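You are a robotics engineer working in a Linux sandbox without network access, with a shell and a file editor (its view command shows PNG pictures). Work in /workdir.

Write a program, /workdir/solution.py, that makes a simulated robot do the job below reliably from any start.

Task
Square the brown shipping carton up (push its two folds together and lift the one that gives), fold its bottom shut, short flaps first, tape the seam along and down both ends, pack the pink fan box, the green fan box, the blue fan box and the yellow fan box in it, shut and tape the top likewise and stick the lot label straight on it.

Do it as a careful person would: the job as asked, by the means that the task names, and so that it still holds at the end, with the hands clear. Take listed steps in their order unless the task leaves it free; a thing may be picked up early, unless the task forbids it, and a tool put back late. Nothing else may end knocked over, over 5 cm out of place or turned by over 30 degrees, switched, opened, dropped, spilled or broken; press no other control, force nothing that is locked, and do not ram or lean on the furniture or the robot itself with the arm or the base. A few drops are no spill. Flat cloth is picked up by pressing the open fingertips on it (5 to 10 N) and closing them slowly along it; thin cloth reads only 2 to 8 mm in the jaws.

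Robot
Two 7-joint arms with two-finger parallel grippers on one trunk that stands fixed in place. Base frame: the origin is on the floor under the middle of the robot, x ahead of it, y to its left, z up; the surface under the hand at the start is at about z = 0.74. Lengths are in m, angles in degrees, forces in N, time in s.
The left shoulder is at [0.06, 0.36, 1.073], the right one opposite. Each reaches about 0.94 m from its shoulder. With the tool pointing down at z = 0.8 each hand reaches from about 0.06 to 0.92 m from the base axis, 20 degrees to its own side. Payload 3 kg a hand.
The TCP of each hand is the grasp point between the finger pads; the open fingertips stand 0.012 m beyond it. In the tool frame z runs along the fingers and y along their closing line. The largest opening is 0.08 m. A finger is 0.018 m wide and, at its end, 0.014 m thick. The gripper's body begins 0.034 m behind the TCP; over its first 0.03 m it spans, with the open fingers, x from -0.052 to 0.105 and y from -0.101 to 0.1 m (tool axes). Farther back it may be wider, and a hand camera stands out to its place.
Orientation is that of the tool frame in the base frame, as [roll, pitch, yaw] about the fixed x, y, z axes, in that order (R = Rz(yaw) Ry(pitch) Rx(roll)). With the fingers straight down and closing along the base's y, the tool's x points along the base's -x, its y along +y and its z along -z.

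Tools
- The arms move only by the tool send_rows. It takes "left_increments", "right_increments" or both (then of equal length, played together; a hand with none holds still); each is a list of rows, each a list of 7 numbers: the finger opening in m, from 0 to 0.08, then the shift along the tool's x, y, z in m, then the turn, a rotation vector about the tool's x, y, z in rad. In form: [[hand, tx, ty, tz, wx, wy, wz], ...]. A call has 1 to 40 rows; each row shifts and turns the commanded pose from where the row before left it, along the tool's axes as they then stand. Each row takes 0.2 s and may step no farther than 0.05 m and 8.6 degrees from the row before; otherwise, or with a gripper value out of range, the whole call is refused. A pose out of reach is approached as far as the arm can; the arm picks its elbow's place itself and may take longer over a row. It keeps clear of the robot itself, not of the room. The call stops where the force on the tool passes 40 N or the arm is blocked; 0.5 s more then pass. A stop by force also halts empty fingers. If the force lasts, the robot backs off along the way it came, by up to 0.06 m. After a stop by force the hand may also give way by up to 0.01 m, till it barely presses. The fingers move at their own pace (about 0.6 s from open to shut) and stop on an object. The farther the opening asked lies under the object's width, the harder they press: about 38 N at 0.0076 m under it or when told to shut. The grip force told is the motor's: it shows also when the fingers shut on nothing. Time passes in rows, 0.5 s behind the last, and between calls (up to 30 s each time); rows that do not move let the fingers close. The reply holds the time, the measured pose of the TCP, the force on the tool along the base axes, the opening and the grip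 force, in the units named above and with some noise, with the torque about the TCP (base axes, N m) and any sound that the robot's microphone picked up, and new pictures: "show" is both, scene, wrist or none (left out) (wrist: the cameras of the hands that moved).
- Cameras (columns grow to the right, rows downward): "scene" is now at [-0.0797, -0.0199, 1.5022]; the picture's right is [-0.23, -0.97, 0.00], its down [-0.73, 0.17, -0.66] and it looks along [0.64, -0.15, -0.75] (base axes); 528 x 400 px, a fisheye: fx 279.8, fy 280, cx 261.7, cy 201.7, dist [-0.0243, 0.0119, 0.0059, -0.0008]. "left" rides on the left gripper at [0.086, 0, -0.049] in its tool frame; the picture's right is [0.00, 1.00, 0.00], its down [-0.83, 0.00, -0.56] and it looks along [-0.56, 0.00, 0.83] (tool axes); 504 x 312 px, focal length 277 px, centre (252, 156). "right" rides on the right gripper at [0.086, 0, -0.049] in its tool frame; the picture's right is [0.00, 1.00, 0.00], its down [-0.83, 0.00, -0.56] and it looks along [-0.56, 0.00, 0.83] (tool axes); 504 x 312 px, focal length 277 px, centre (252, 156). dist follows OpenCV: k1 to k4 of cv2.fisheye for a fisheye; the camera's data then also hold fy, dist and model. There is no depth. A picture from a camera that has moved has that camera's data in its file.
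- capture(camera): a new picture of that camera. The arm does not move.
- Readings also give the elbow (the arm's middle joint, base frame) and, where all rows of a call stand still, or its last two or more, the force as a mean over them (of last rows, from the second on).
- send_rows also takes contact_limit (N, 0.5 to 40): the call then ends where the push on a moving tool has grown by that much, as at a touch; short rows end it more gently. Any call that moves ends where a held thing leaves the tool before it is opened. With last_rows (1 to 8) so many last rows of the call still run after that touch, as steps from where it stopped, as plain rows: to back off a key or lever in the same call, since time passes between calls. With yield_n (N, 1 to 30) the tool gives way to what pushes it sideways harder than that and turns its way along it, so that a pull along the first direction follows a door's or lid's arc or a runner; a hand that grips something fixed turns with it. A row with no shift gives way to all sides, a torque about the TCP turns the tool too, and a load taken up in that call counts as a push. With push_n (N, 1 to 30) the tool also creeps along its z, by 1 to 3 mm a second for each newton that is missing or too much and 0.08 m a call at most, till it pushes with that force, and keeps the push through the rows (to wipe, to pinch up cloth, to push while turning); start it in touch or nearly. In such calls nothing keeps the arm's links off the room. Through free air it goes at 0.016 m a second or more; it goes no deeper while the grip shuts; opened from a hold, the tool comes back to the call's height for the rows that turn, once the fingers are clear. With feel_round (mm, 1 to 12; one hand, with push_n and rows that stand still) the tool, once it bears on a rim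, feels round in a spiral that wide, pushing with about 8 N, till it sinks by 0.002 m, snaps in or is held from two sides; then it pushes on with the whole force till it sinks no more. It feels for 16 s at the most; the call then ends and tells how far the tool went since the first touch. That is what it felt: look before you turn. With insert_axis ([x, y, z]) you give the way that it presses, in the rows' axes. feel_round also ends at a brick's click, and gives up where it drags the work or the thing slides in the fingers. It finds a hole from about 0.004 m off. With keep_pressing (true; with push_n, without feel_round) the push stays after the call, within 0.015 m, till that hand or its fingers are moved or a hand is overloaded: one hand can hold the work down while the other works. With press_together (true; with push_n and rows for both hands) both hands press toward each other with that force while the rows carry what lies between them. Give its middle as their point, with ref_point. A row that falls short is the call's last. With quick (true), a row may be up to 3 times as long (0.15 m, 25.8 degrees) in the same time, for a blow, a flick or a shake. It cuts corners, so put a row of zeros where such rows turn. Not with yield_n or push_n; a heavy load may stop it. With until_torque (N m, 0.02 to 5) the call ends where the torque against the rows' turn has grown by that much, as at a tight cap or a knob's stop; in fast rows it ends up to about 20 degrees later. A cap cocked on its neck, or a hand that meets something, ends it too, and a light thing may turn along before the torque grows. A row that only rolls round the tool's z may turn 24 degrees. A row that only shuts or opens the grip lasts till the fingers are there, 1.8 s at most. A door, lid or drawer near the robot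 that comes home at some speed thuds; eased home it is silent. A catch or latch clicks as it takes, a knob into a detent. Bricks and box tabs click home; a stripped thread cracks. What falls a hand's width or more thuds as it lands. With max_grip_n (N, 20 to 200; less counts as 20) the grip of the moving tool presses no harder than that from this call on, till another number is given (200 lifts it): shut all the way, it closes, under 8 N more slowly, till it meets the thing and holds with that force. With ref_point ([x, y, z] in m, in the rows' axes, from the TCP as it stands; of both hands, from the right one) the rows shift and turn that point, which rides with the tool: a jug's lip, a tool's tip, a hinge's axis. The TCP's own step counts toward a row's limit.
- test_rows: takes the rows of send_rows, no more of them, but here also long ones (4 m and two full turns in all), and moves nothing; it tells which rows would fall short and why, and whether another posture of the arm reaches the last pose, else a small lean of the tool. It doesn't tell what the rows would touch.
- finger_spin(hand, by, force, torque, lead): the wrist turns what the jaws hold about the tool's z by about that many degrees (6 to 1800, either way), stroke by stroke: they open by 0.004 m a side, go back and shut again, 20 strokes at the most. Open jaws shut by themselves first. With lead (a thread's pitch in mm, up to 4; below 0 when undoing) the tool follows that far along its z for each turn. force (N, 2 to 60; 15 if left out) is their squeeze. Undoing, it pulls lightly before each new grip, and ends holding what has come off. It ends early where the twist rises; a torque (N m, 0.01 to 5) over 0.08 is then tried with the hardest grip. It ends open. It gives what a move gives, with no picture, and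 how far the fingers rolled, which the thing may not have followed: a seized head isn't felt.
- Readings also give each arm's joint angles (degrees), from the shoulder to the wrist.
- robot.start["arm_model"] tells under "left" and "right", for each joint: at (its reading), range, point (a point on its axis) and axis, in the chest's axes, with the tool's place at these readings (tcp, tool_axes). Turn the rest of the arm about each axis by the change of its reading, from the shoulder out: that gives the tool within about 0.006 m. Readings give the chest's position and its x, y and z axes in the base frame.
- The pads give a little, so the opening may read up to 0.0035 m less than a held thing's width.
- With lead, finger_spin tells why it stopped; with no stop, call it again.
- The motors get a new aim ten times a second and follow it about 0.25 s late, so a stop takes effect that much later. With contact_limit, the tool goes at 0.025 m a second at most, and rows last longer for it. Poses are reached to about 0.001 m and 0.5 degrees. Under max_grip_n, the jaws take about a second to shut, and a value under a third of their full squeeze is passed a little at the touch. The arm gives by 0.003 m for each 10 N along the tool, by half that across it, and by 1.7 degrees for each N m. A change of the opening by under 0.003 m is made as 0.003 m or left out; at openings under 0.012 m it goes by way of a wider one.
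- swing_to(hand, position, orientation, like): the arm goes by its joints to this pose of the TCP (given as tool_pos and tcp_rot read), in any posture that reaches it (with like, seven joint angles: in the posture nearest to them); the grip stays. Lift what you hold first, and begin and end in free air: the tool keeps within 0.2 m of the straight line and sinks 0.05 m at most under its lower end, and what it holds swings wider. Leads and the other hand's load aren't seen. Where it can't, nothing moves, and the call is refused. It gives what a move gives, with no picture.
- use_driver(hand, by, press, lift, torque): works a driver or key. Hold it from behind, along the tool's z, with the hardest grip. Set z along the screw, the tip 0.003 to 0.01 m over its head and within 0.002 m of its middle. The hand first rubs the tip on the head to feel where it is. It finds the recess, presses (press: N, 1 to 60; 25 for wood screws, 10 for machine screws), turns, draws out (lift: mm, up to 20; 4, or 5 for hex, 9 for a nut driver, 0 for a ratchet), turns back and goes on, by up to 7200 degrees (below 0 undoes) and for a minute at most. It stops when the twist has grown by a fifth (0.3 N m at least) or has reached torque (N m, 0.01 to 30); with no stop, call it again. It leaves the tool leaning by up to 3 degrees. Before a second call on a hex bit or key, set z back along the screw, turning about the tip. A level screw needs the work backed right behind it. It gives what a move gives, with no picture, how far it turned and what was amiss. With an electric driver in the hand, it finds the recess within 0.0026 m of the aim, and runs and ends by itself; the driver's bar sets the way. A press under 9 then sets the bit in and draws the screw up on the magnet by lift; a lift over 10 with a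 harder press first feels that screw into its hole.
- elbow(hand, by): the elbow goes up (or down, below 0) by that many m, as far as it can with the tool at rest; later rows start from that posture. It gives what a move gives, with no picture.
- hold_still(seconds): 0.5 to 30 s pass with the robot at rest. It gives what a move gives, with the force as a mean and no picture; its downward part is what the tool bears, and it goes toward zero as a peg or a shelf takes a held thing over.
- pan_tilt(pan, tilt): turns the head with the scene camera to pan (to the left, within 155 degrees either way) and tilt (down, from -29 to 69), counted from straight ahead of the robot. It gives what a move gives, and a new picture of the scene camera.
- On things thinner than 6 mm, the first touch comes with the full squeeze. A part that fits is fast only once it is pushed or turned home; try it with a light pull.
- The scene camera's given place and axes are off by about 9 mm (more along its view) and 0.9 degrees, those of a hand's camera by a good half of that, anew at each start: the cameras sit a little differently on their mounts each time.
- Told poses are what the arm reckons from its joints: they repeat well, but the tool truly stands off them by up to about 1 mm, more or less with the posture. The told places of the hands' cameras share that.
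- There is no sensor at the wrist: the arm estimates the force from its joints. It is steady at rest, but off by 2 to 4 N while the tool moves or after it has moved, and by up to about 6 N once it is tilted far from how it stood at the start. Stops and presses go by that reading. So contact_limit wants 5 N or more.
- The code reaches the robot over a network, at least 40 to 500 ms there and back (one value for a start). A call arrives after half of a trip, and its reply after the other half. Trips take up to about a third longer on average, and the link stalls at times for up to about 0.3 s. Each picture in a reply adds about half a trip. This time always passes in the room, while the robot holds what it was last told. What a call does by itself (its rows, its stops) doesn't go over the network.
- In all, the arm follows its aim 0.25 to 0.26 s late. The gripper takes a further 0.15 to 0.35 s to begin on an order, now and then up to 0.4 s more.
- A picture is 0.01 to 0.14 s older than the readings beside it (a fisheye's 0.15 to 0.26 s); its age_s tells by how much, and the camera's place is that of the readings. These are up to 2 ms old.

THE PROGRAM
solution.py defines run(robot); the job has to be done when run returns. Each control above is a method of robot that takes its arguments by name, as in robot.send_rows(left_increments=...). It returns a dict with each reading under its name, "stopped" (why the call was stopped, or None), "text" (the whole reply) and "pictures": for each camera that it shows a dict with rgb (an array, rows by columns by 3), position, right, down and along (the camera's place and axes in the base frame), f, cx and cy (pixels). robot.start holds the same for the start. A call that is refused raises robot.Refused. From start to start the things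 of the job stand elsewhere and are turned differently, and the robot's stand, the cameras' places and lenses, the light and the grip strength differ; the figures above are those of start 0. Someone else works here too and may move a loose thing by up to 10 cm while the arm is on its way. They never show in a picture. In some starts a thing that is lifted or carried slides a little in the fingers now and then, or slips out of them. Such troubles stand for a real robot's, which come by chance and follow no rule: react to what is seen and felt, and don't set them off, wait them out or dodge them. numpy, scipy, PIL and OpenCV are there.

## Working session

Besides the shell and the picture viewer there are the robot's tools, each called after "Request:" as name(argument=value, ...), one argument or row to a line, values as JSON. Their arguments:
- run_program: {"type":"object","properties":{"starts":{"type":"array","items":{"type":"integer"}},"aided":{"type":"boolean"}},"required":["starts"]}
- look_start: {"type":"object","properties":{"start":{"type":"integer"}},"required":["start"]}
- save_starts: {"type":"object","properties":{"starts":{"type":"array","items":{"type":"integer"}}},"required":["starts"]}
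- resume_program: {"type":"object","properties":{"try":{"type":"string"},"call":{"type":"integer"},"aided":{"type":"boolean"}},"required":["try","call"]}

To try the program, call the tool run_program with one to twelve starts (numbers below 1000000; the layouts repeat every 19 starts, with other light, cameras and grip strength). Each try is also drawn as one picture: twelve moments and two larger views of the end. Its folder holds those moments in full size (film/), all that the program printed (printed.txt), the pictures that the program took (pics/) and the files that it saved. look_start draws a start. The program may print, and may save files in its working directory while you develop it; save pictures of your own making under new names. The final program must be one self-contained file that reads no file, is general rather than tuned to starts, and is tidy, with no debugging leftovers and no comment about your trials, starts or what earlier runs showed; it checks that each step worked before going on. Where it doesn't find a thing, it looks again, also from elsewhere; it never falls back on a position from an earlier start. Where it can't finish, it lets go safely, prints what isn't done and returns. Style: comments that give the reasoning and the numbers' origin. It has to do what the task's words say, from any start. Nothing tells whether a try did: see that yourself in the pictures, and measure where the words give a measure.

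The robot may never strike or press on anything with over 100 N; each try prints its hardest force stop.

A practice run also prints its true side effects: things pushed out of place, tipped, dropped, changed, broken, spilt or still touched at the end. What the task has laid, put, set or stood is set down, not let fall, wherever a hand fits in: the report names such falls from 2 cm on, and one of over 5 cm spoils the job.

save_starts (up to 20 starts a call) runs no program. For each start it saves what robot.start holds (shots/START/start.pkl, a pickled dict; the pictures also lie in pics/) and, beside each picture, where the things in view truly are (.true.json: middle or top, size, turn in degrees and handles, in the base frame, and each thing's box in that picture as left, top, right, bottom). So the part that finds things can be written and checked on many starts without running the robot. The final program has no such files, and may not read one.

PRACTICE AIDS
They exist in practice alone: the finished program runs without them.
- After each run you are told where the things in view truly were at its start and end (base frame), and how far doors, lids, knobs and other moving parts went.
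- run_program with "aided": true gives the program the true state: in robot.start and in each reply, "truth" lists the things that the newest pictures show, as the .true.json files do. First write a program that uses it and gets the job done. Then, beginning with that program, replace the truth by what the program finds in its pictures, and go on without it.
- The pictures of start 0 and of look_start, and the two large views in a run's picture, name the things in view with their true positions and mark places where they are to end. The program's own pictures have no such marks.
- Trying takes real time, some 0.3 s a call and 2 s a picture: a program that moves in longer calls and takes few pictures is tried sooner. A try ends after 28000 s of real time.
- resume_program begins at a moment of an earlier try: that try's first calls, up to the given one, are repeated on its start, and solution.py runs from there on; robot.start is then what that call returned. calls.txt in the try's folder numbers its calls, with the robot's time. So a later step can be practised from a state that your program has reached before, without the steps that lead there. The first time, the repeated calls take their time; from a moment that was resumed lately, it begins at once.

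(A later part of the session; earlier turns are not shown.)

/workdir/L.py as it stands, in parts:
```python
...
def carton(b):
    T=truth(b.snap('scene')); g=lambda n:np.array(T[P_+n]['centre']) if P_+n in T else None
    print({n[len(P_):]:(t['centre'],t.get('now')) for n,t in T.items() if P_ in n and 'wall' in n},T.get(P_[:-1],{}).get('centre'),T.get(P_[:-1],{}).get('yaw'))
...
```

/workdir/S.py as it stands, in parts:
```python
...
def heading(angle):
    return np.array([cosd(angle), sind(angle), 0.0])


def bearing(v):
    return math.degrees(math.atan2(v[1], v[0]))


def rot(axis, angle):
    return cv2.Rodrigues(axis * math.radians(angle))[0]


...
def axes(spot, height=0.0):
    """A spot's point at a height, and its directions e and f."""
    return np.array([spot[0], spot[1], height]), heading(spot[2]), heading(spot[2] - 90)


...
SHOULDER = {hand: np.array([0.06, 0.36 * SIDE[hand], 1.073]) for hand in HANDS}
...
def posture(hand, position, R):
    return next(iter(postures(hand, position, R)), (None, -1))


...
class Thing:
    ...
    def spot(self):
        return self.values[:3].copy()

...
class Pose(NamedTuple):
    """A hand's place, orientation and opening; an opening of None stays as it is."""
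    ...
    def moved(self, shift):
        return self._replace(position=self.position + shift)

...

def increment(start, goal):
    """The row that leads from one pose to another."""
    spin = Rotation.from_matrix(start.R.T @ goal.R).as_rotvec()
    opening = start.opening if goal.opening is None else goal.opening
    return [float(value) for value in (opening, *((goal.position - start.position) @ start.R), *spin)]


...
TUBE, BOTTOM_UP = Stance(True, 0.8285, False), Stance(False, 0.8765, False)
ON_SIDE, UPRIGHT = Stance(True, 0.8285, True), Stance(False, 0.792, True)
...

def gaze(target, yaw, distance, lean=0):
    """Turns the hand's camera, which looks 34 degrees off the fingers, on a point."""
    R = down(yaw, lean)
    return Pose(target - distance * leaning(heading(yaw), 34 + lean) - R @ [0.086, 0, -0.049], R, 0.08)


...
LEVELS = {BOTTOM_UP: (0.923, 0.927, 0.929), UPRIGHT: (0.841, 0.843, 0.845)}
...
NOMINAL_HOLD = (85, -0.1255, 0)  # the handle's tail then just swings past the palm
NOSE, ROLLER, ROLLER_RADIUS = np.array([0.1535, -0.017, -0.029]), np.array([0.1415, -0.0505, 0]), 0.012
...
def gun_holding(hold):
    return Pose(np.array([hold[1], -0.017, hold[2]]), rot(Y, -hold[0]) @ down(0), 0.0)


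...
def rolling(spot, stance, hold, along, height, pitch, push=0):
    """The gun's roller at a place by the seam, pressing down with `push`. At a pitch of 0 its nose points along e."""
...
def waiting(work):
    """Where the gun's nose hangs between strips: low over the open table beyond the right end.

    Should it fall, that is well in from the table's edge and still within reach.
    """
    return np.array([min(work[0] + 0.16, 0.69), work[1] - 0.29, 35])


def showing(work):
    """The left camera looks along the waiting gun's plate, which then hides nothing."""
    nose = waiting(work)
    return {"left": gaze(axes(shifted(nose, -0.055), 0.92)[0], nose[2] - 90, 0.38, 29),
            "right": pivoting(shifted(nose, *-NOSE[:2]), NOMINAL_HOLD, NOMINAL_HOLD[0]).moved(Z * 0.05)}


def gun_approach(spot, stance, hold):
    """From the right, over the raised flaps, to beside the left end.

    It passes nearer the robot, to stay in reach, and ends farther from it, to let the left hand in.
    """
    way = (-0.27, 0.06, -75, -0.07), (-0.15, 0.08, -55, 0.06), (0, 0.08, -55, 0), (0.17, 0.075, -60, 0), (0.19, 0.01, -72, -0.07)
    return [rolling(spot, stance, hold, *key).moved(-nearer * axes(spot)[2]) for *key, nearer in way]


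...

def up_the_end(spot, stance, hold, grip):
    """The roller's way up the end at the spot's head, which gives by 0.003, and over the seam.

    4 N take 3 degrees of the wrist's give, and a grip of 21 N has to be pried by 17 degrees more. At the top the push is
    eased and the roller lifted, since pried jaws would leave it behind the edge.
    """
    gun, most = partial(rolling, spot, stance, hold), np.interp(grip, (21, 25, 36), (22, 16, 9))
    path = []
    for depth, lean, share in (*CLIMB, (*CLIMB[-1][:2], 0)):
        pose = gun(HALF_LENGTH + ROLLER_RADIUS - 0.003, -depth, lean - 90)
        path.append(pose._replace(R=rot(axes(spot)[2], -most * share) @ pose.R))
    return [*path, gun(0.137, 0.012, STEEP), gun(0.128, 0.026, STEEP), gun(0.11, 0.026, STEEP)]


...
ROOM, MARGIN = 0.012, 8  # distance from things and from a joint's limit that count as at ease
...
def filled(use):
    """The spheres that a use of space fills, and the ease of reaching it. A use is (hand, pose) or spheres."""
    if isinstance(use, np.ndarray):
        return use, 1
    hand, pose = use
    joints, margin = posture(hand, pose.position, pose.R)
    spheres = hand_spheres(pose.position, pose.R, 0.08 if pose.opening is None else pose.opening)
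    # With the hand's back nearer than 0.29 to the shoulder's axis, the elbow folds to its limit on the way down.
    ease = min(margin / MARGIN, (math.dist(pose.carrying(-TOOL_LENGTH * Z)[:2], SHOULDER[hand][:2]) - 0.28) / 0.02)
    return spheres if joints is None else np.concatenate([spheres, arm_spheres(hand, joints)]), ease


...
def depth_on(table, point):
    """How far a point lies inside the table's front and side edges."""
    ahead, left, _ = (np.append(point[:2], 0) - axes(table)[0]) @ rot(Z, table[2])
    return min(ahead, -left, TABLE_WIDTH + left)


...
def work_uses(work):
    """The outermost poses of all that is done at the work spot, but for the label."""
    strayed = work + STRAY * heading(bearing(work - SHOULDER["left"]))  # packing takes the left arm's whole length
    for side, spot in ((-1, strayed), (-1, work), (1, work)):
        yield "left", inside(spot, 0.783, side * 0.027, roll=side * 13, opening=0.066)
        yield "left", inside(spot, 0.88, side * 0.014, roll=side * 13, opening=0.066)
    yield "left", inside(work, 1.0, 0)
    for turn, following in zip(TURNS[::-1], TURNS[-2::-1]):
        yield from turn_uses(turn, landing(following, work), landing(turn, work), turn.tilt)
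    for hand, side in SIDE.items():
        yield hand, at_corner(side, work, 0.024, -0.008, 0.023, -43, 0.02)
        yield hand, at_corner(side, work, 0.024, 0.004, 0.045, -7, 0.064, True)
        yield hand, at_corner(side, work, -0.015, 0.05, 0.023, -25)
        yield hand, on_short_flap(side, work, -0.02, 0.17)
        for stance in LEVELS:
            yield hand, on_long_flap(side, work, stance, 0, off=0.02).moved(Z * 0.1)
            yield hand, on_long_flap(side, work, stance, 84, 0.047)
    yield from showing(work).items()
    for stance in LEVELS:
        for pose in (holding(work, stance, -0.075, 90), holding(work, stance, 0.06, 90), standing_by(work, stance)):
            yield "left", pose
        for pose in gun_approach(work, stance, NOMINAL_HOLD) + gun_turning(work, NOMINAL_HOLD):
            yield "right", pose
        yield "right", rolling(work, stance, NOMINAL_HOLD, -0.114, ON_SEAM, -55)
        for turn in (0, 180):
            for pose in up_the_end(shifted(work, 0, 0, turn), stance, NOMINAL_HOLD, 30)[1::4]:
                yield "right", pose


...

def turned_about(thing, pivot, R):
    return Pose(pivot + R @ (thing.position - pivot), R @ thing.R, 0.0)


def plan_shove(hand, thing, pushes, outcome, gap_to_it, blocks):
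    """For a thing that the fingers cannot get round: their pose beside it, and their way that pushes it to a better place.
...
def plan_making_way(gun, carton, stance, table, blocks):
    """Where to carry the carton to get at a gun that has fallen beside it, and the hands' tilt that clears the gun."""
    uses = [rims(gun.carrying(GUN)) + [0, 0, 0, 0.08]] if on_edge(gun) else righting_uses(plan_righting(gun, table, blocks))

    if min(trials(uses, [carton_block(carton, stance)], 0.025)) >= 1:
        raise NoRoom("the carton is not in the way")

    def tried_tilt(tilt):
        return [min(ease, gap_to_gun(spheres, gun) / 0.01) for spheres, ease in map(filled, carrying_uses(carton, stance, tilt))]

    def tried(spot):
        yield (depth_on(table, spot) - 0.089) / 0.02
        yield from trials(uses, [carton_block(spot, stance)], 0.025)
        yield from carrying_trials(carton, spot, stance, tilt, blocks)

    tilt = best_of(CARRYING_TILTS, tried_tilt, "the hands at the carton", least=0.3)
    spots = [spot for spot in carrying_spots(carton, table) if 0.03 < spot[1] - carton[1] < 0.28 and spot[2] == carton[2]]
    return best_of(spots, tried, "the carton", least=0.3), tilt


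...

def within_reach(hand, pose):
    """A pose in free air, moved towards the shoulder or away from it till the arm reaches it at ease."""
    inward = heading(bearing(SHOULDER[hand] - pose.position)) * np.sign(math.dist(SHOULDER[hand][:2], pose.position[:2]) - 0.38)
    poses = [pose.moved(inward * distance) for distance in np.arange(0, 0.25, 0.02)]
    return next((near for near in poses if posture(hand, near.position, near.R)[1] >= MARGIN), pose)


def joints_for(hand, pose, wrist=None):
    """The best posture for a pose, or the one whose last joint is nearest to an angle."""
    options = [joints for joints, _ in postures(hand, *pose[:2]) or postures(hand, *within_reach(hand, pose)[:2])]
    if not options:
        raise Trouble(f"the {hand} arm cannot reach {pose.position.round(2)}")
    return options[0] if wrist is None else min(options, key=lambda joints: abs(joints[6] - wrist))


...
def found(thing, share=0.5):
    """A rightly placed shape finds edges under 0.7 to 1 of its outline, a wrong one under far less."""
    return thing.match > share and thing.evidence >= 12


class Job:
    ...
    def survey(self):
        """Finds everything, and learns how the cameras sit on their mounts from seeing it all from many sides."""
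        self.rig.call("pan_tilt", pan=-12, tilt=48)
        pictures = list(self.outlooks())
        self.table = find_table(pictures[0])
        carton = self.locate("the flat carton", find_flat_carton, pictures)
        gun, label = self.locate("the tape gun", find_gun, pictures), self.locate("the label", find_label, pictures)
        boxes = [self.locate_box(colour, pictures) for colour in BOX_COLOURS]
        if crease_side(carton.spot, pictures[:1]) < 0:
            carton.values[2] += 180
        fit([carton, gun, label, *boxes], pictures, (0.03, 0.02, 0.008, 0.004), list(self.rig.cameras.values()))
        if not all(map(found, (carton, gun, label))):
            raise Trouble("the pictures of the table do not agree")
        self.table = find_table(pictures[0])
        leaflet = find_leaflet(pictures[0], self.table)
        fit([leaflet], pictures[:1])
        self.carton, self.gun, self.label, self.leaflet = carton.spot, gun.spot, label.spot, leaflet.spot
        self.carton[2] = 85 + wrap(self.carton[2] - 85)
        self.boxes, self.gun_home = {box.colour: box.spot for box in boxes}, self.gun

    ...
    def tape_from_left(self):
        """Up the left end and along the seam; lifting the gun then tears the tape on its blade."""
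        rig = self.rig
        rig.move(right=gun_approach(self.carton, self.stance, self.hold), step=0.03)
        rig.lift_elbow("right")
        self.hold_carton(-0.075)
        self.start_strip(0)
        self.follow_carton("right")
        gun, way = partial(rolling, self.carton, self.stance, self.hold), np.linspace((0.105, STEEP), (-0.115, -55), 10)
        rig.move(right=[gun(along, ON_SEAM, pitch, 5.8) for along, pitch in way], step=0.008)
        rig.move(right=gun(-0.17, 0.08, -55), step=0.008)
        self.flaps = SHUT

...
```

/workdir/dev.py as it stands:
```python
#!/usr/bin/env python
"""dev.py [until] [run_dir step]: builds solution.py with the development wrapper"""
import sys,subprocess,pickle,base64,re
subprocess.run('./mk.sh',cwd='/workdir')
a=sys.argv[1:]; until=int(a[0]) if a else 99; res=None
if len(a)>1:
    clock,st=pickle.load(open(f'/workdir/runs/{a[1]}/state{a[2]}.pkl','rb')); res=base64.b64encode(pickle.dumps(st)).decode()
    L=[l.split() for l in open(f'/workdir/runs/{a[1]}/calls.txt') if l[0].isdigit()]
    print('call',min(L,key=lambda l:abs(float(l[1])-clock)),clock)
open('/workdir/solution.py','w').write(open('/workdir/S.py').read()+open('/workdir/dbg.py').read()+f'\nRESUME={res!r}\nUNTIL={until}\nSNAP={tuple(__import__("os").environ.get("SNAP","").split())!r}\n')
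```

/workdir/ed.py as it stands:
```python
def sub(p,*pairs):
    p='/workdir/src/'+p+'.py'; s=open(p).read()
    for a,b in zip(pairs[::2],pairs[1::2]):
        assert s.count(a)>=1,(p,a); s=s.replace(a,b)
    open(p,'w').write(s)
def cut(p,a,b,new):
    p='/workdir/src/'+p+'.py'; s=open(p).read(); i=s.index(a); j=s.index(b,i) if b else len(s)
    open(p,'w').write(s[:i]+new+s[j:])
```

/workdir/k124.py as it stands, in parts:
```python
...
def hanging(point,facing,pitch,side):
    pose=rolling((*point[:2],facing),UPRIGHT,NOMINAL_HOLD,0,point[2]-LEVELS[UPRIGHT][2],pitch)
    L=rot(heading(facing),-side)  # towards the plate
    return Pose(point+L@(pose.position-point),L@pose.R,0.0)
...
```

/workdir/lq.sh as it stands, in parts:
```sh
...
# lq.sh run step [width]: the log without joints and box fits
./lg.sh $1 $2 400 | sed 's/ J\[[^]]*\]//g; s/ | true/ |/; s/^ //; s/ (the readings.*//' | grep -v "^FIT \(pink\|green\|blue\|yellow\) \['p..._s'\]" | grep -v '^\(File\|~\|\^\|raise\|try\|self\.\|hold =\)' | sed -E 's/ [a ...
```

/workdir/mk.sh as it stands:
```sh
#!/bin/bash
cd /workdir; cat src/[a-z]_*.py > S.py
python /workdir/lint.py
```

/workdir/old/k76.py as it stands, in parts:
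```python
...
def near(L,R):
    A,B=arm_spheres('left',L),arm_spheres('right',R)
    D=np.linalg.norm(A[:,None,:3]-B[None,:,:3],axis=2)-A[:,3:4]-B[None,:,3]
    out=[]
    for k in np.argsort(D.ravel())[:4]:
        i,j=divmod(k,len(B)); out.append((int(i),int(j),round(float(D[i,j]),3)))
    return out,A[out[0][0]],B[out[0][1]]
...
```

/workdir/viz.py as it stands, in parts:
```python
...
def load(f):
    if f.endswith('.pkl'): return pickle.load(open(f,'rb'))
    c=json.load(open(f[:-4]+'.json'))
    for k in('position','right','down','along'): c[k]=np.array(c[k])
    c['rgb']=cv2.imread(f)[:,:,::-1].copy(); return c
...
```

```bash
cd /workdir && cat > p11.py <<'E'
from ed import *
WR='''def within_reach(hand, pose):
    """A pose in free air, moved towards the shoulder or away from it till the arm reaches it at ease."""
    inward = heading(bearing(SHOULDER[hand] - pose.position)) * np.sign(math.dist(SHOULDER[hand][:2], pose.position[:2]) - 0.38)
    poses = [pose.moved(inward * distance) for distance in np.arange(0, 0.25, 0.02)]
    return next((near for near in poses if posture(hand, near.position, near.R)[1] >= MARGIN), pose)


'''
TA='''def turned_about(thing, pivot, R):
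    return Pose(pivot + R @ (thing.position - pivot), R @ thing.R, 0.0)


'''
sub('g_job',WR,'')
sub('e_poses','def gaze(',WR+'def gaze(')
sub('f_plan',TA,'')
sub('c_rig','def increment(',TA.replace('thing','pose').replace('0.0)','pose.opening)')+'def increment(')
cut('e_poses','def gun_approach(','def up_the_end(','''def hanging(work, hold, turn, pitch, lean, z=0.8):
    """The gun at its waiting place, turned from the seam's heading and leaning towards its side plate.

    Steeper than 69 degrees it would topple towards its roll. Pitch and lean are chosen for it to topple along the table.
    """
    roller, facing = np.append(waiting(work)[:2], z), work[2] + turn
    pose = rolling((*roller[:2], facing), UPRIGHT, hold, 0, z - LEVELS[UPRIGHT][2], pitch)
    return within_reach("right", turned_about(pose, roller, rot(heading(facing), -lean)))


def gun_approach(work, spot, stance, hold):
    """From the waiting place, over the raised flaps, to beside the left end; it ends beyond the seam, to let the left hand in."""
    def over(*key, beyond=0.0):
        return rolling(spot, stance, hold, *key).moved(beyond * axes(spot)[2])

    return [hanging(work, hold, 0, -62, -6), hanging(work, hold, 0, -60, -3, LEVELS[stance][2] + 0.06),
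            within_reach("right", over(-0.15, 0.08, -55, beyond=0.04)), over(0, 0.08, -55), over(0.17, 0.075, -60),
            over(0.19, 0.01, -72, beyond=0.07)]


def gun_turning(work, hold):
    """The waiting gun turns to face the right end, the way that the wrist's last joint allows."""
    return [hanging(work, hold, *key) for key in ((90, -77, 25), (135, -85, 15), (180, -85, 8))]


''')
sub('f_plan','gun_approach(work, stance,','gun_approach(work, work, stance,')
sub('g_job','gun_approach(self.carton,','gun_approach(self.work, self.carton,')
sub('f_plan',"if 0.03 < spot[1] - carton[1] < 0.28 and spot[2] == carton[2]]","if -0.08 < spot[1] - carton[1] < 0.28 and spot[2] == carton[2]]")
E
python p11.py && ./mk.sh && cat > k132.py <<'E'
from S import *
import pickle
np.set_printoptions(precision=2, suppress=True, linewidth=200)
W=pickle.load(open('works.pkl','rb'))
for k in (0,1,2,5,7,16):
    w,d=W[k]; print(k,'showing',joints_for('right',showing(w)['right']).round())
    for hold in (NOMINAL_HOLD,)+(((76,-0.138,0),(94,-.138,0)) if k==2 else ()):
      for p in gun_approach(w,w,BOTTOM_UP,hold)[:4]+gun_turning(w,hold):
        h=gun_holding(hold); R=p.R@h.R.T; r=p.position+R@(ROLLER-h.position); q,m=posture('right',*p[:2])
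        print('   d%.2f along %.2f z%.2f'%(depth_on(d['table'],r),(r-axes(w)[0])@axes(w)[1],r[2]),q.round(),round(m))
E
python k132.py | head -48; time python dry.py 1 0 2>&1 | cut -c1-42,100-220 | paste - - 
```

```text
0 showing [-15.   5.  -2. 117.  14.  51. -60.]
   d0.27 along -0.26 z0.80 [-25.  36.  -1.  69.  24.  93. -18.] 29
   d0.25 along -0.26 z0.99 [-26.  32.  -5.  49.  31. 115. -12.] 9
   d0.16 along -0.15 z1.01 [-14.  -3. -10.  99.  32.  98. -15.] 59
   d0.15 along -0.00 z1.01 [-11. -13.   3. 112.  36.  87.  -3.] 62
   d0.27 along -0.26 z0.80 [ -27.   38.    4.   66.   13.   94. -108.] 26
   d0.27 along -0.26 z0.80 [ -17.   34.    2.   70.    1.   87. -141.] 30
   d0.27 along -0.26 z0.80 [ -14.   25.    6.   83.   -8.   74. -177.] 32
1 showing [-25.  -5.   6. 128.  16.  50. -63.]
   d0.31 along -0.26 z0.80 [-31.  24.   5.  88.  21.  87. -21.] 48
   d0.31 along -0.26 z0.99 [-33.  22.   4.  66.  25. 109. -15.] 26
   d0.16 along -0.15 z1.01 [-34. -18.   4. 114.  32. 101. -21.] 60
   d0.15 along -0.00 z1.01 [ -9. -30.  -0. 127.  35.  89.  -3.] 47
   d0.31 along -0.26 z0.80 [ -22.   26.   -5.   86.   17.   88. -114.] 46
   d0.31 along -0.26 z0.80 [ -14.   21.   -4.   90.    4.   80. -144.] 50
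   d0.31 along -0.26 z0.80 [ -21.   14.   11.  100.   -8.   69. -177.] 32
2 showing [-15.   5.  -2. 117.  14.  51. -60.]
   d0.22 along -0.29 z0.80 [-22.  45.  -3.  54.  23. 103. -24.] 14
   d0.17 along -0.27 z0.99 [-24.  31.  -6.  51.  28. 118. -21.] 11
   d0.15 along -0.15 z1.01 [-31.  12.  10.  80.  29. 105. -18.] 40
   d0.11 along -0.00 z1.01 [ 10.  -4. -17. 101.  33.  93.  -9.] 61
   d0.22 along -0.29 z0.80 [ -26.   47.    6.   50.    9.  102. -114.] 10
   d0.22 along -0.29 z0.80 [ -14.   36.    0.   66.    1.   89. -150.] 26
   d0.22 along -0.29 z0.80 [ -32.   28.   29.   84.  -19.   75. -180.] 29
   d0.18 along -0.28 z0.80 [-23.  44.  -2.  53.  19. 112. -24.] 13
   d0.11 along -0.25 z0.99 [-31.  24.   6.  59.  20. 124. -21.] 19
   d0.15 along -0.15 z1.01 [-29.  21.  11.  64.  26. 119. -15.] 24
   d0.11 along 0.00 z1.01 [  1.   3.  -9.  89.  33. 106.  -9.] 49
   d0.22 along -0.29 z0.80 [ -23.   44.    4.   54.    3.   98. -114.] 14
   d0.22 along -0.29 z0.80 [ -17.   30.    5.   76.   -6.   78. -147.] 36
   d0.22 along -0.29 z0.80 [ -38.   22.   34.   93.  -18.   63. -180.] 29
   d0.22 along -0.29 z0.80 [-29.  36.   7.  68.  21.  89. -24.] 28
   d0.18 along -0.28 z0.99 [-26.  27.  -3.  56.  30. 109. -21.] 16
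   d0.15 along -0.15 z1.01 [-15.   5.  -8.  88.  35.  97. -21.] 48
   d0.11 along 0.00 z1.01 [  7. -10. -13. 107.  33.  83.  -9.] 67
   d0.20 along -0.28 z0.80 [ -24.   47.   -4.   50.   22.  108. -117.] 10
   d0.20 along -0.29 z0.80 [ -17.   41.    3.   56.    3.  102. -150.] 16
   d0.22 along -0.29 z0.80 [ -27.   36.   29.   68.  -22.   92. -180.] 28
5 showing [-30.   4.  15. 118.  13.  50. -57.]
   d0.22 along -0.28 z0.80 [-20.  38.  -5.  66.  25.  96. -21.] 26
   d0.18 along -0.27 z0.99 [-27.  28.   0.  56.  27. 113. -15.] 16
   d0.16 along -0.15 z1.01 [-17.   7.  -4.  86.  33. 101. -15.] 46
   d0.13 along 0.00 z1.01 [ 17.  -5. -20. 102.  33.  88.  -3.] 62
   d0.22 along -0.28 z0.80 [ -23.   40.    2.   63.   14.   96. -111.] 23
   d0.22 along -0.28 z0.80 [ -14.   34.    1.   70.    1.   87. -144.] 30
   d0.22 along -0.28 z0.80 [ -12.   25.    6.   85.   -8.   74. -180.] 29
7 showing [ -5.   6. -14. 115.  16.  52. -63.]
   d0.32 along -0.24 z0.80 [-29.  34.   3.  72.  23.  90. -15.] 32
0 0 [ 0.568 -0.18  80.   ] b>0.63,0.14 g>0	1 0 [ 0.47 -0.18 80.  ] p>0.36,0.14 g>0.45
2 0 [ 0.578 -0.18  90.   ] g>0.51,0.14 p>0	3 0 [ 0.468 -0.2   80.   ] shove g [0.01 0
4 0 [ 0.498 -0.18  85.   ] p>0.48,0.23 dra	5 0 [ 0.598 -0.16  85.   ] p>0.51,0.08 dra
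6 0 [ 0.597 -0.16  85.   ] p>0.75,0.35 dra	7 0 [ 0.538 -0.2   75.   ] g>0.42,0.02 p>0
8 0 [ 0.568 -0.18  80.   ] b>0.63,0.14 g>0-0.02   0.25 -15.  ]	9 0 [ 0.548 -0.2   85.   ] p>0.75,0.38 dra
10 0 [ 0.568 -0.18  80.   ] g>0.48,0.08 p>	11 0 [ 0.518 -0.18  85.   ] g>0.48,0.38 p>
12 0 [ 0.52 -0.2  85.  ] g>0.78,0.23 drag 	13 0 [ 0.498 -0.18  85.   ] p>0.69,0.32 dr
14 0 [ 0.548 -0.2   85.   ] p>0.78,0.38 dr	15 0 [ 0.597 -0.16  85.   ] g>0.51,0.08 p>
16 0 [ 0.43 -0.2  90.  ] g>0.42,0.26 p>0.6  ]	17 0 [ 0.548 -0.2   85.   ] p>0.48,0.29 dr
18 0 [ 0.598 -0.16  85.   ] p>0.81,0.38 dr	bad 0 of 19
real	0m33.335s
user	1m5.066s
sys	0m0.131s
```

```bash
cd /workdir && ./dev.py >/dev/null; grep -n "FIT\|LETGO\|STEP" runs/140_start154/log.txt | head -42 | cut -c1-190; sed -n '/def square_up/,/def at_ends/p' src/g_job.py; grep -n "raise_fold" runs/140_start154/log.txt | cut -c1-330
```

```text
1:STEP 0 look at the table 0.0 cpu 0 carton None work None
29:FIT card ['p000_s'] [ 0.7356 -0.3383 91.7637] m0.47 n234 | true [0.7, -0.261, 0.742] -89.0 0 bbf=0.0 btf=0.0 bw=178.0 fbf=0.0 ftf=0.0 lbf=0.0 ltf=0.0 lw=2.0 rbf=-0.0 rw=2.0
30:FIT card ['p001_l'] [  0.6193  -0.2938 182.7712] m0.19 n26 | true [0.7, -0.261, 0.742] -89.0 0 bbf=0.0 btf=0.0 bw=178.0 fbf=0.0 ftf=0.0 lbf=0.0 ltf=0.0 lw=2.0 rbf=-0.0 rw=2.0
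31:FIT card ['p002_l'] [ 0.7742 -0.2836  1.7138] m0.79 n110 | true [0.7, -0.261, 0.742] -89.0 0 bbf=0.0 btf=0.0 bw=178.0 fbf=0.0 ftf=0.0 lbf=0.0 ltf=0.0 lw=2.0 rbf=-0.0 rw=2.0
32:FIT gun ['p000_s'] [ 0.7358 -0.6834 18.2422] m0.97 n136 | true [0.689, -0.671, 0.769] 18.0 0 
33:FIT white ['p000_s'] [ 0.8143  0.0121 23.2462] m0.79 n38 | true [0.775, 0.003, 0.815] -65.0 0 
34:FIT white ['p000_s'] [ 0.8136  0.0142 24.6959] m0.80 n39 | true [0.775, 0.003, 0.815] -65.0 0 
35:FIT white ['p000_s'] [ 0.8143  0.0125 22.6727] m0.79 n38 | true [0.775, 0.003, 0.815] -65.0 0 
36:FIT white ['p000_s'] [  0.8208   0.0152 -10.9417] m0.34 n17 | true [0.775, 0.003, 0.815] -65.0 0 
37:FIT white ['p000_s'] [ 0.8143  0.0125 22.9649] m0.79 n38 | true [0.775, 0.003, 0.815] -65.0 0 
38:FIT pink ['p000_s'] [ 0.5966 -0.0444 -6.9489] m0.85 n75 | true [0.568, -0.053, 0.759] 172.0 0 
39:FIT green ['p000_s'] [  0.5922   0.0485 172.207 ] m0.98 n60 | true [0.562, 0.035, 0.759] -10.0 0 
40:FIT blue ['p000_s'] [  0.66     0.2248 142.7448] m0.84 n48 | true [0.626, 0.207, 0.759] -40.0 0 
41:FIT yellow ['p000_s'] [  0.8875   0.2092 132.3248] m0.89 n50 | true [0.84, 0.187, 0.759] -49.0 0 
42:FIT card ['p000_s', 'p001_l', 'p002_l'] [ 0.7687 -0.278   0.7008] m0.41 n619 | true [0.7, -0.261, 0.742] -89.0 0 bbf=0.0 btf=0.0 bw=178.0 fbf=0.0 ftf=0.0 lbf=0.0 ltf=0.0 lw=2.0 rbf=-0.0 r
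43:FIT gun ['p000_s', 'p001_l', 'p002_l'] [ 0.6912 -0.6728 18.4585] m0.61 n193 | true [0.689, -0.671, 0.769] 18.0 0 
44:FIT white ['p000_s', 'p001_l', 'p002_l'] [ 0.7756  0.0023 24.5422] m0.99 n185 | true [0.775, 0.003, 0.815] -65.0 0 
45:FIT pink ['p000_s', 'p001_l', 'p002_l'] [ 0.5685 -0.053  -7.9654] m0.93 n412 | true [0.568, -0.053, 0.759] 172.0 0 
46:FIT green ['p000_s', 'p001_l', 'p002_l'] [ 0.5621  0.0355 -9.8953] m0.81 n312 | true [0.562, 0.035, 0.759] -10.0 0 
47:FIT blue ['p000_s', 'p001_l', 'p002_l'] [  0.6271   0.2066 -40.0479] m0.90 n242 | true [0.626, 0.207, 0.759] -40.0 0 
48:FIT yellow ['p000_s', 'p001_l', 'p002_l'] [  0.8413   0.186  -48.9599] m0.89 n155 | true [0.84, 0.187, 0.759] -49.0 0 
49:LETGO <run_path>.Trouble: the pictures of the table do not agree ['survey:1777']
73:FIT card ['p007_s'] [ 0.704  -0.3464 91.1438] m0.98 n452 | true [0.7, -0.261, 0.742] -89.0 0 bbf=0.0 btf=0.0 bw=178.0 fbf=0.0 ftf=0.0 lbf=0.0 ltf=0.0 lw=2.0 rbf=-0.0 rw=2.0
74:FIT gun ['p007_s'] [ 0.6917 -0.6733 17.8986] m0.94 n134 | true [0.689, -0.671, 0.769] 18.0 0 
75:FIT white ['p007_s'] [ 0.7747  0.0016 23.8976] m1.00 n47 | true [0.775, 0.003, 0.815] -65.0 0 
76:FIT white ['p007_s'] [ 0.7746  0.0017 24.1192] m1.00 n48 | true [0.775, 0.003, 0.815] -65.0 0 
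77:FIT white ['p007_s'] [ 0.7747  0.0017 24.1326] m1.00 n48 | true [0.775, 0.003, 0.815] -65.0 0 
78:FIT white ['p007_s'] [ 0.7746  0.0017 24.1192] m1.00 n48 | true [0.775, 0.003, 0.815] -65.0 0 
79:FIT white ['p007_s'] [ 0.7747  0.0017 24.1337] m1.00 n48 | true [0.775, 0.003, 0.815] -65.0 0 
80:FIT pink ['p007_s'] [ 0.5693 -0.0539 -7.8048] m0.94 n77 | true [0.568, -0.053, 0.759] 172.0 0 
81:FIT green ['p007_s'] [ 0.5628  0.0362 -8.6063] m0.98 n63 | true [0.562, 0.035, 0.759] -10.0 0 
82:FIT blue ['p007_s'] [  0.628    0.2055 140.707 ] m0.84 n48 | true [0.626, 0.207, 0.759] -40.0 0 
83:FIT yellow ['p007_s'] [  0.8413   0.1856 129.9018] m0.88 n50 | true [0.84, 0.187, 0.759] -49.0 0 
84:FIT card ['p007_s', 'p008_l', 'p009_l'] [ 0.7026 -0.3457 91.1891] m0.98 n1510 | true [0.7, -0.261, 0.742] -89.0 0 bbf=0.0 btf=0.0 bw=178.0 fbf=0.0 ftf=0.0 lbf=0.0 ltf=0.0 lw=2.0 rbf=-0.0 
85:FIT gun ['p007_s', 'p008_l', 'p009_l'] [ 0.6901 -0.6714 18.215 ] m0.96 n286 | true [0.689, -0.671, 0.769] 18.0 0 
86:FIT white ['p007_s', 'p008_l', 'p009_l'] [ 0.7752  0.0025 24.6996] m0.99 n203 | true [0.775, 0.003, 0.815] -65.0 0 
87:FIT pink ['p007_s', 'p008_l', 'p009_l'] [ 0.5686 -0.0528 -7.7835] m0.92 n421 | true [0.568, -0.053, 0.759] 172.0 0 
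88:FIT green ['p007_s', 'p008_l', 'p009_l'] [ 0.562   0.0354 -9.8418] m0.81 n308 | true [0.562, 0.035, 0.759] -10.0 0 
89:FIT blue ['p007_s', 'p008_l', 'p009_l'] [  0.6264   0.2063 -39.9793] m0.90 n243 | true [0.626, 0.207, 0.759] -40.0 0 
90:FIT yellow ['p007_s', 'p008_l', 'p009_l'] [  0.8391   0.186  -49.1816] m0.87 n153 | true [0.84, 0.187, 0.759] -49.0 0 
91:FIT white ['p007_s'] [ 0.8926 -0.3983 -0.1612] m0.69 n125 | true [0.775, 0.003, 0.815] -65.0 0 
92:STEP 1 square the carton up 91.2 cpu 6 carton [ 0.7026 -0.3457 91.1891] work None
    def square_up(self):
        """The creases spring back by some 45 degrees, so the walls are bent to 135, or farther if that was too little."""
        bend = 135
        for _ in range(4):
            if self.stance and self.skew < 5:
                return
            if self.stance and self.skew > 83:  # it has sunk flat again
                self.stance = None
                self.measure()
            if self.stance is None:
                self.make_room()
            self.raise_fold(bend)
            if self.skew < 20:
                bend = min(155, bend + self.skew)
        raise Trouble("the carton does not stay square")

    def raise_fold(self, bend):
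        """Pushes the two folds together and lifts the right one, which gives; a leaning tube is taken up where it stands."""
        rig, start, flat = self.rig, 0, self.carton
        if self.stance:
            start = 90 - self.skew
            flat = shifted(self.carton, END_WALL / 2 * cosd(start) - lower_wall(RAISED))

        def folds(*keys):
            if not start:
                return both(raising, *[(flat, *key) for key in keys])
            # The left hand could not reach much farther, so now the lower wall stays put and the right fold swings round it.
            return {"left": [raising(1, flat, max(angle, RAISED), *rest) for angle, *rest in keys],
                    "right": [raising(-1, shifted(flat, lower_wall(RAISED) - lower_wall(angle)), angle, *rest) for angle, *rest in keys]}

        self.fly(**folds((start, -0.014, 0.1), (start, -0.012, 0.025)))
        self.confirm()
        rig.move(**folds((start, -0.008)), step=0.005)
        self.carton, self.stance, self.skew = shifted(flat, lower_wall(RAISED)), TUBE, 0
        # 0.009 of squeeze from each side is about 23 N, enough to start the buckling; less holds the fold later.
        rig.move(**folds((start, np.interp(start, (10, 25, 76), (0.009, 0.004, 0)))), step=0.002)
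        way = ((4, 0.009), (10, 0.009), (15, 0.006), (25, 0.004), (40, 0.003), (50, 0.002), (60, 0.002), (RAISED, 0.002),
               (76, 0), (82, 0), (90, 0), (102, 0))
        rig.move(**folds(*[key for key in way if key[0] > start]), step=0.004)
        rig.move(left=[raising(1, flat, 102, -out, up) for out, up in ((0.02, 0.01), (0.05, 0.1), (0.13, 0.25))], step=0.02)
        rig.move(right=[leaning_over(flat, a) for a in np.linspace(102, bend, 6)], step=0.005)
        rig.wait(6)
        rig.move(right=[leaning_over(flat, a, 0.1775) for a in np.linspace(bend, 90, 6)] + [leaning_over(flat, 80, 0.2145)], step=0.006)
        self.measure()

    def at_ends(self, point, roll, tilt, *keys):
178:  230.7 swing raise_fold>fly:1683 L [ 0.657 -0.097  1.099] F[ 1  1 -1] o0.080 J[ 36  43   3  51  -2  86 -57]   
179:  232.6 swing raise_fold>fly:1683 R [ 0.619 -0.55   1.1  ] F[ 2 -2 -1] o0.080 J[ -18    6   -1  106    0   68 -104]   
180:  239.2 send_ raise_fold>fly:1685 L [ 0.657 -0.098  0.779] F[0 0 0] o0.040 J[ 36  59   2  70  -2  51 -56] R [ 0.62  -0.548  0.78 ] F[ 0 -2  0] o0.040 J[ -19   35    0  117    0   28 -104]   
182:  241.2 send_ square_up>raise_fold:1984 L [ 0.657 -0.103  0.753] F[ 1 -1  0] o0.040 J[ 36  63   2  67  -2  50 -56] R [ 0.62  -0.545  0.754] F[ 1 -3  1] o0.040 J[ -18   38    0  116    0   25 -103]   
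183:  243.5 send_ square_up>raise_fold:1987 L [ 0.658 -0.111  0.754] F[ 1 19  5] o0.040 J[ 37  65   2  63  -3  53 -55] R [ 0.62  -0.537  0.755] F[  0 -21  -2] o0.040 J[ -17   38    0  117   -1   25 -102]   
184:  252.1 send_ square_up>raise_fold:1990 L [ 0.649 -0.193  0.758] F[ 0  4 -2] o0.040 J[ 35  72  11  54   4  46 -59] R [ 0.62  -0.535  0.899] F[ 1 -4  4] o0.040 J[ -4  20 -10 121 -26  39 -78]   
185:  255.2 send_ square_up>raise_fold:1990 L [ 0.647 -0.224  0.76 ] F[2 2 0] o0.040 J[ 34  76  16  49   7  43 -63] R [ 0.621 -0.528  0.916] F[ 1 -3  0] o0.040 J[  2  19 -14 120 -38  44 -67]   STOP stopped in row 13 (left hand): the force on the tool passed its limit at 40 N (the readings are from after the stop); the commanded 
186:LETGO run_path>.Trouble: a move ended early (stopped in row 13 (left hand): the force on the tool passed its limit at 40 N (the readings are from after the stop); the commanded pose is now the measured one) ['square_up:1963', 'raise_fold:1990', 'move:577']
199:  276.5 swing raise_fold>fly:1683 L [ 0.651 -0.187  1.1  ] F[ 0  2 -1] o0.080 J[ 41  44  -4  53  24  70 -62]   
200:  277.7 swing raise_fold>fly:1683 R [ 0.614 -0.634  1.1  ] F[ 0 -1  0] o0.080 J[ -30   11    3  100   -1   69 -111]   
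201:  284.1 send_ raise_fold>fly:1685 L [ 0.651 -0.19   0.785] F[0 0 1] o0.040 J[ 40  65   1  63  28  42 -74] R [ 0.615 -0.632  0.834] F[ 1 -1  0] o0.040 J[ -29   31    3  112   -2   36 -110]   
203:  286.0 send_ square_up>raise_fold:1984 L [ 0.65  -0.194  0.76 ] F[-1  0  0] o0.040 J[ 40  69   1  59  28  41 -74] R [ 0.615 -0.628  0.809] F[ 0 -3  0] o0.040 J[ -28   34    3  112   -3   34 -109]   
204:  288.0 send_ square_up>raise_fold:1987 L [ 0.65  -0.206  0.76 ] F[0 4 2] o0.040 J[ 41  71   1  55  27  43 -72] R [ 0.616 -0.616  0.81 ] F[-1 -5  0] o0.040 J[ -28   33    3  113   -3   33 -108]   
205:  296.6 send_ square_up>raise_fold:1990 L [ 0.651 -0.201  0.76 ] F[0 9 2] o0.040 J[ 40  70   1  56  27  42 -73] R [ 0.625 -0.512  0.916] F[ 0 -2  2] o0.040 J[ -1  19  -9 120 -39  46 -65]   
206:  301.8 send_ square_up>raise_fold:1990 L [ 0.653 -0.171  0.758] F[2 5 1] o0.040 J[ 39  66   1  65  31  39 -78] R [ 0.631 -0.433  0.913] F[ 2 -3  3] o0.040 J[  4  19  -5 119 -38  51 -59]   
207:  305.6 send_ square_up>raise_fold:1991 L [ 0.663 -0.043  1.009] F[ 1 -1  0] o0.040 J[ 31  30  -2  90  28  54 -81]   
208:  310.4 send_ square_up>raise_fold:1992 R [ 0.638 -0.346  0.871] F[ 0 -3 -1] o0.040 J[ 10  26  -2 115 -36  53 -51]   
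209:  316.9 hold_ square_up>raise_fold:1993 L [ 0.663 -0.043  1.009] F[ 2 -2  0] o0.040 J[ 31  30  -2  89  28  54 -81] R [ 0.638 -0.346  0.871] F[ 0 -3 -1] o0.040 J[ 10  26  -2 115 -36  53 -51]   
210:  324.7 send_ square_up>raise_fold:1994 R [ 0.625 -0.508  0.951] F[ 0 -1  0] o0.040 J[ -1  15  -8 119 -37  50 -68]   
```

```bash
cd /workdir && grep -H "raise_fold.*STOP" runs/1[2-4][0-9]_*/log.txt | sed 's/J\[[^]]*\]//g; s/the force on the tool passed its limit//; s/(the readings.*//' | cut -c6-220; ls -d runs/1[2-4][0-9]_* | wc -l; grep -h "FIT card \['p000_s', 'p001_l'" runs/1[0-4][0-9]_*/log.txt | grep -o " m[01]\.[0-9]*" | sort | uniq -c | head -8 | tr '\n' ' '; echo; grep -h "FIT gun \['p000_s', 'p001_l'" runs/1[0-4][0-9]_*/log.txt | grep -o " m[01]\.[0-9]*" | sort | uniq -c | head -8| tr '\n' ' '; grep -h "raise_fold:1990" runs/140*/log.txt | sed 's/J\[[^]]*\]//g; s/.*raise_fold:1990//; s/o0.040//g' | cut -c1-100 | paste - - | head -14
```

```text
138_start135/log.txt:  208.1 send_ square_up>raise_fold:1987 L [ 0.659 -0.146  0.754] F[2 2 2] o0.040  R [ 0.62  -0.549  0.877] F[ 2  0 -1] o0.040    STOP stopped in row 33 (left hand):  at 46 N 
140_start154/log.txt:  255.2 send_ square_up>raise_fold:1990 L [ 0.647 -0.224  0.76 ] F[2 2 0] o0.040  R [ 0.621 -0.528  0.916] F[ 1 -3  0] o0.040    STOP stopped in row 13 (left hand):  at 40 N 
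98
      1  m0.41       1  m0.75       2  m0.77       2  m0.78       2  m0.82       2  m0.84       1  m0.88       1  m0.89 
      1  m0.61       1  m0.77       3  m0.80       1  m0.81       5  m0.82       1  m0.83       4  m0.84       5  m0.85  L [ 0.445 -0.1    0.759] F[ 0  4 -1]   R [ 0.457 -0.442  0.899] F[ 0 -5  1]     	 L [ 0.445 -0.102  0.76 ] F[ 0  2 -2]   R [ 0.454 -0.363  0.913] F[ 1 -4  4]     
 L [ 0.649 -0.193  0.758] F[ 0  4 -2]   R [ 0.62  -0.535  0.899] F[ 1 -4  4]     	 L [ 0.647 -0.224  0.76 ] F[2 2 0]   R [ 0.621 -0.528  0.916] F[ 1 -3  0]     STOP stopped in row 13
', 'move:577']	 L [ 0.651 -0.201  0.76 ] F[0 9 2]   R [ 0.625 -0.512  0.916] F[ 0 -2  2]     
 L [ 0.653 -0.171  0.758] F[2 5 1]   R [ 0.631 -0.433  0.913] F[ 2 -3  3]     	 L [ 0.634 -0.09   0.758] F[ 0 11 -1]   R [ 0.646 -0.436  0.901] F[ 1 -4  4]     
 L [ 0.634 -0.094  0.76 ] F[-1  0 -2]   R [ 0.642 -0.355  0.912] F[-1  1  4]     	 L [ 0.597 -0.211  0.758] F[0 4 0]   R [ 0.572 -0.551  0.899] F[-1 -2  1]     
 L [ 0.596 -0.212  0.759] F[-1  2 -1]   R [ 0.578 -0.472  0.913] F[-3 -3  2]     	 L [ 0.592 -0.09   0.76 ] F[-1  6 -1]   R [ 0.569 -0.43   0.899] F[ 1 -8  1]     
 L [ 0.592 -0.09   0.76 ] F[-1  4 -4]   R [ 0.574 -0.35   0.912] F[ 1 -6  4]     	 L [ 0.515 -0.032  0.759] F[-2  3 -3]   R [ 0.516 -0.375  0.898] F[-1 -6  2]     
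 L [ 0.515 -0.032  0.76 ] F[-2  1 -2] o0.039  R [ 0.516 -0.296  0.912] F[-1 -4  4]     	 L [ 0.486 -0.173  0.759] F[-1  4 -3]   R [ 0.466 -0.514  0.898] F[-1 -4  1]     
 L [ 0.486 -0.173  0.76 ] F[-1  5 -2]   R [ 0.47  -0.434  0.912] F[-2 -4  4]     	 L [ 0.546 -0.091  0.758] F[ 0  4 -2]   R [ 0.52  -0.43   0.899] F[-2 -3  4]     
 L [ 0.546 -0.091  0.76 ] F[ 0  4 -2]   R [ 0.526 -0.351  0.913] F[ 0 -2  4]     	 L [ 0.592 -0.088  0.758] F[ 4  4 -2]   R [ 0.568 -0.432  0.9  ] F[ 1 -3  7]     
 L [ 0.593 -0.09   0.76 ] F[ 3  4 -3]   R [ 0.573 -0.352  0.913] F[ 3 -4  4]     	 L [ 0.408 -0.075  0.759] F[-1  4 -2]   R [ 0.411 -0.416  0.898] F[-2 -4  1]     
 L [ 0.407 -0.075  0.76 ] F[-1  2 -2]   R [ 0.41  -0.336  0.911] F[ 1 -4  6]     	 L [ 0.615 -0.072  0.758] F[-1  4 -1]   R [ 0.622 -0.417  0.9  ] F[ 2 -5  4] o0.041    
 L [ 0.615 -0.074  0.76 ] F[-1  0 -1]   R [ 0.62  -0.337  0.912] F[ 1 -2  1] o0.041    	
```

```bash
cd /workdir && python - <<'E'
from ed import *
sub('g_job',"if not all(map(found, (carton, gun, label))):","if not all(found(thing, 0.65) for thing in (carton, gun, label)):")
E
./mk.sh; ./dev.py
```

```text
(no output)
```

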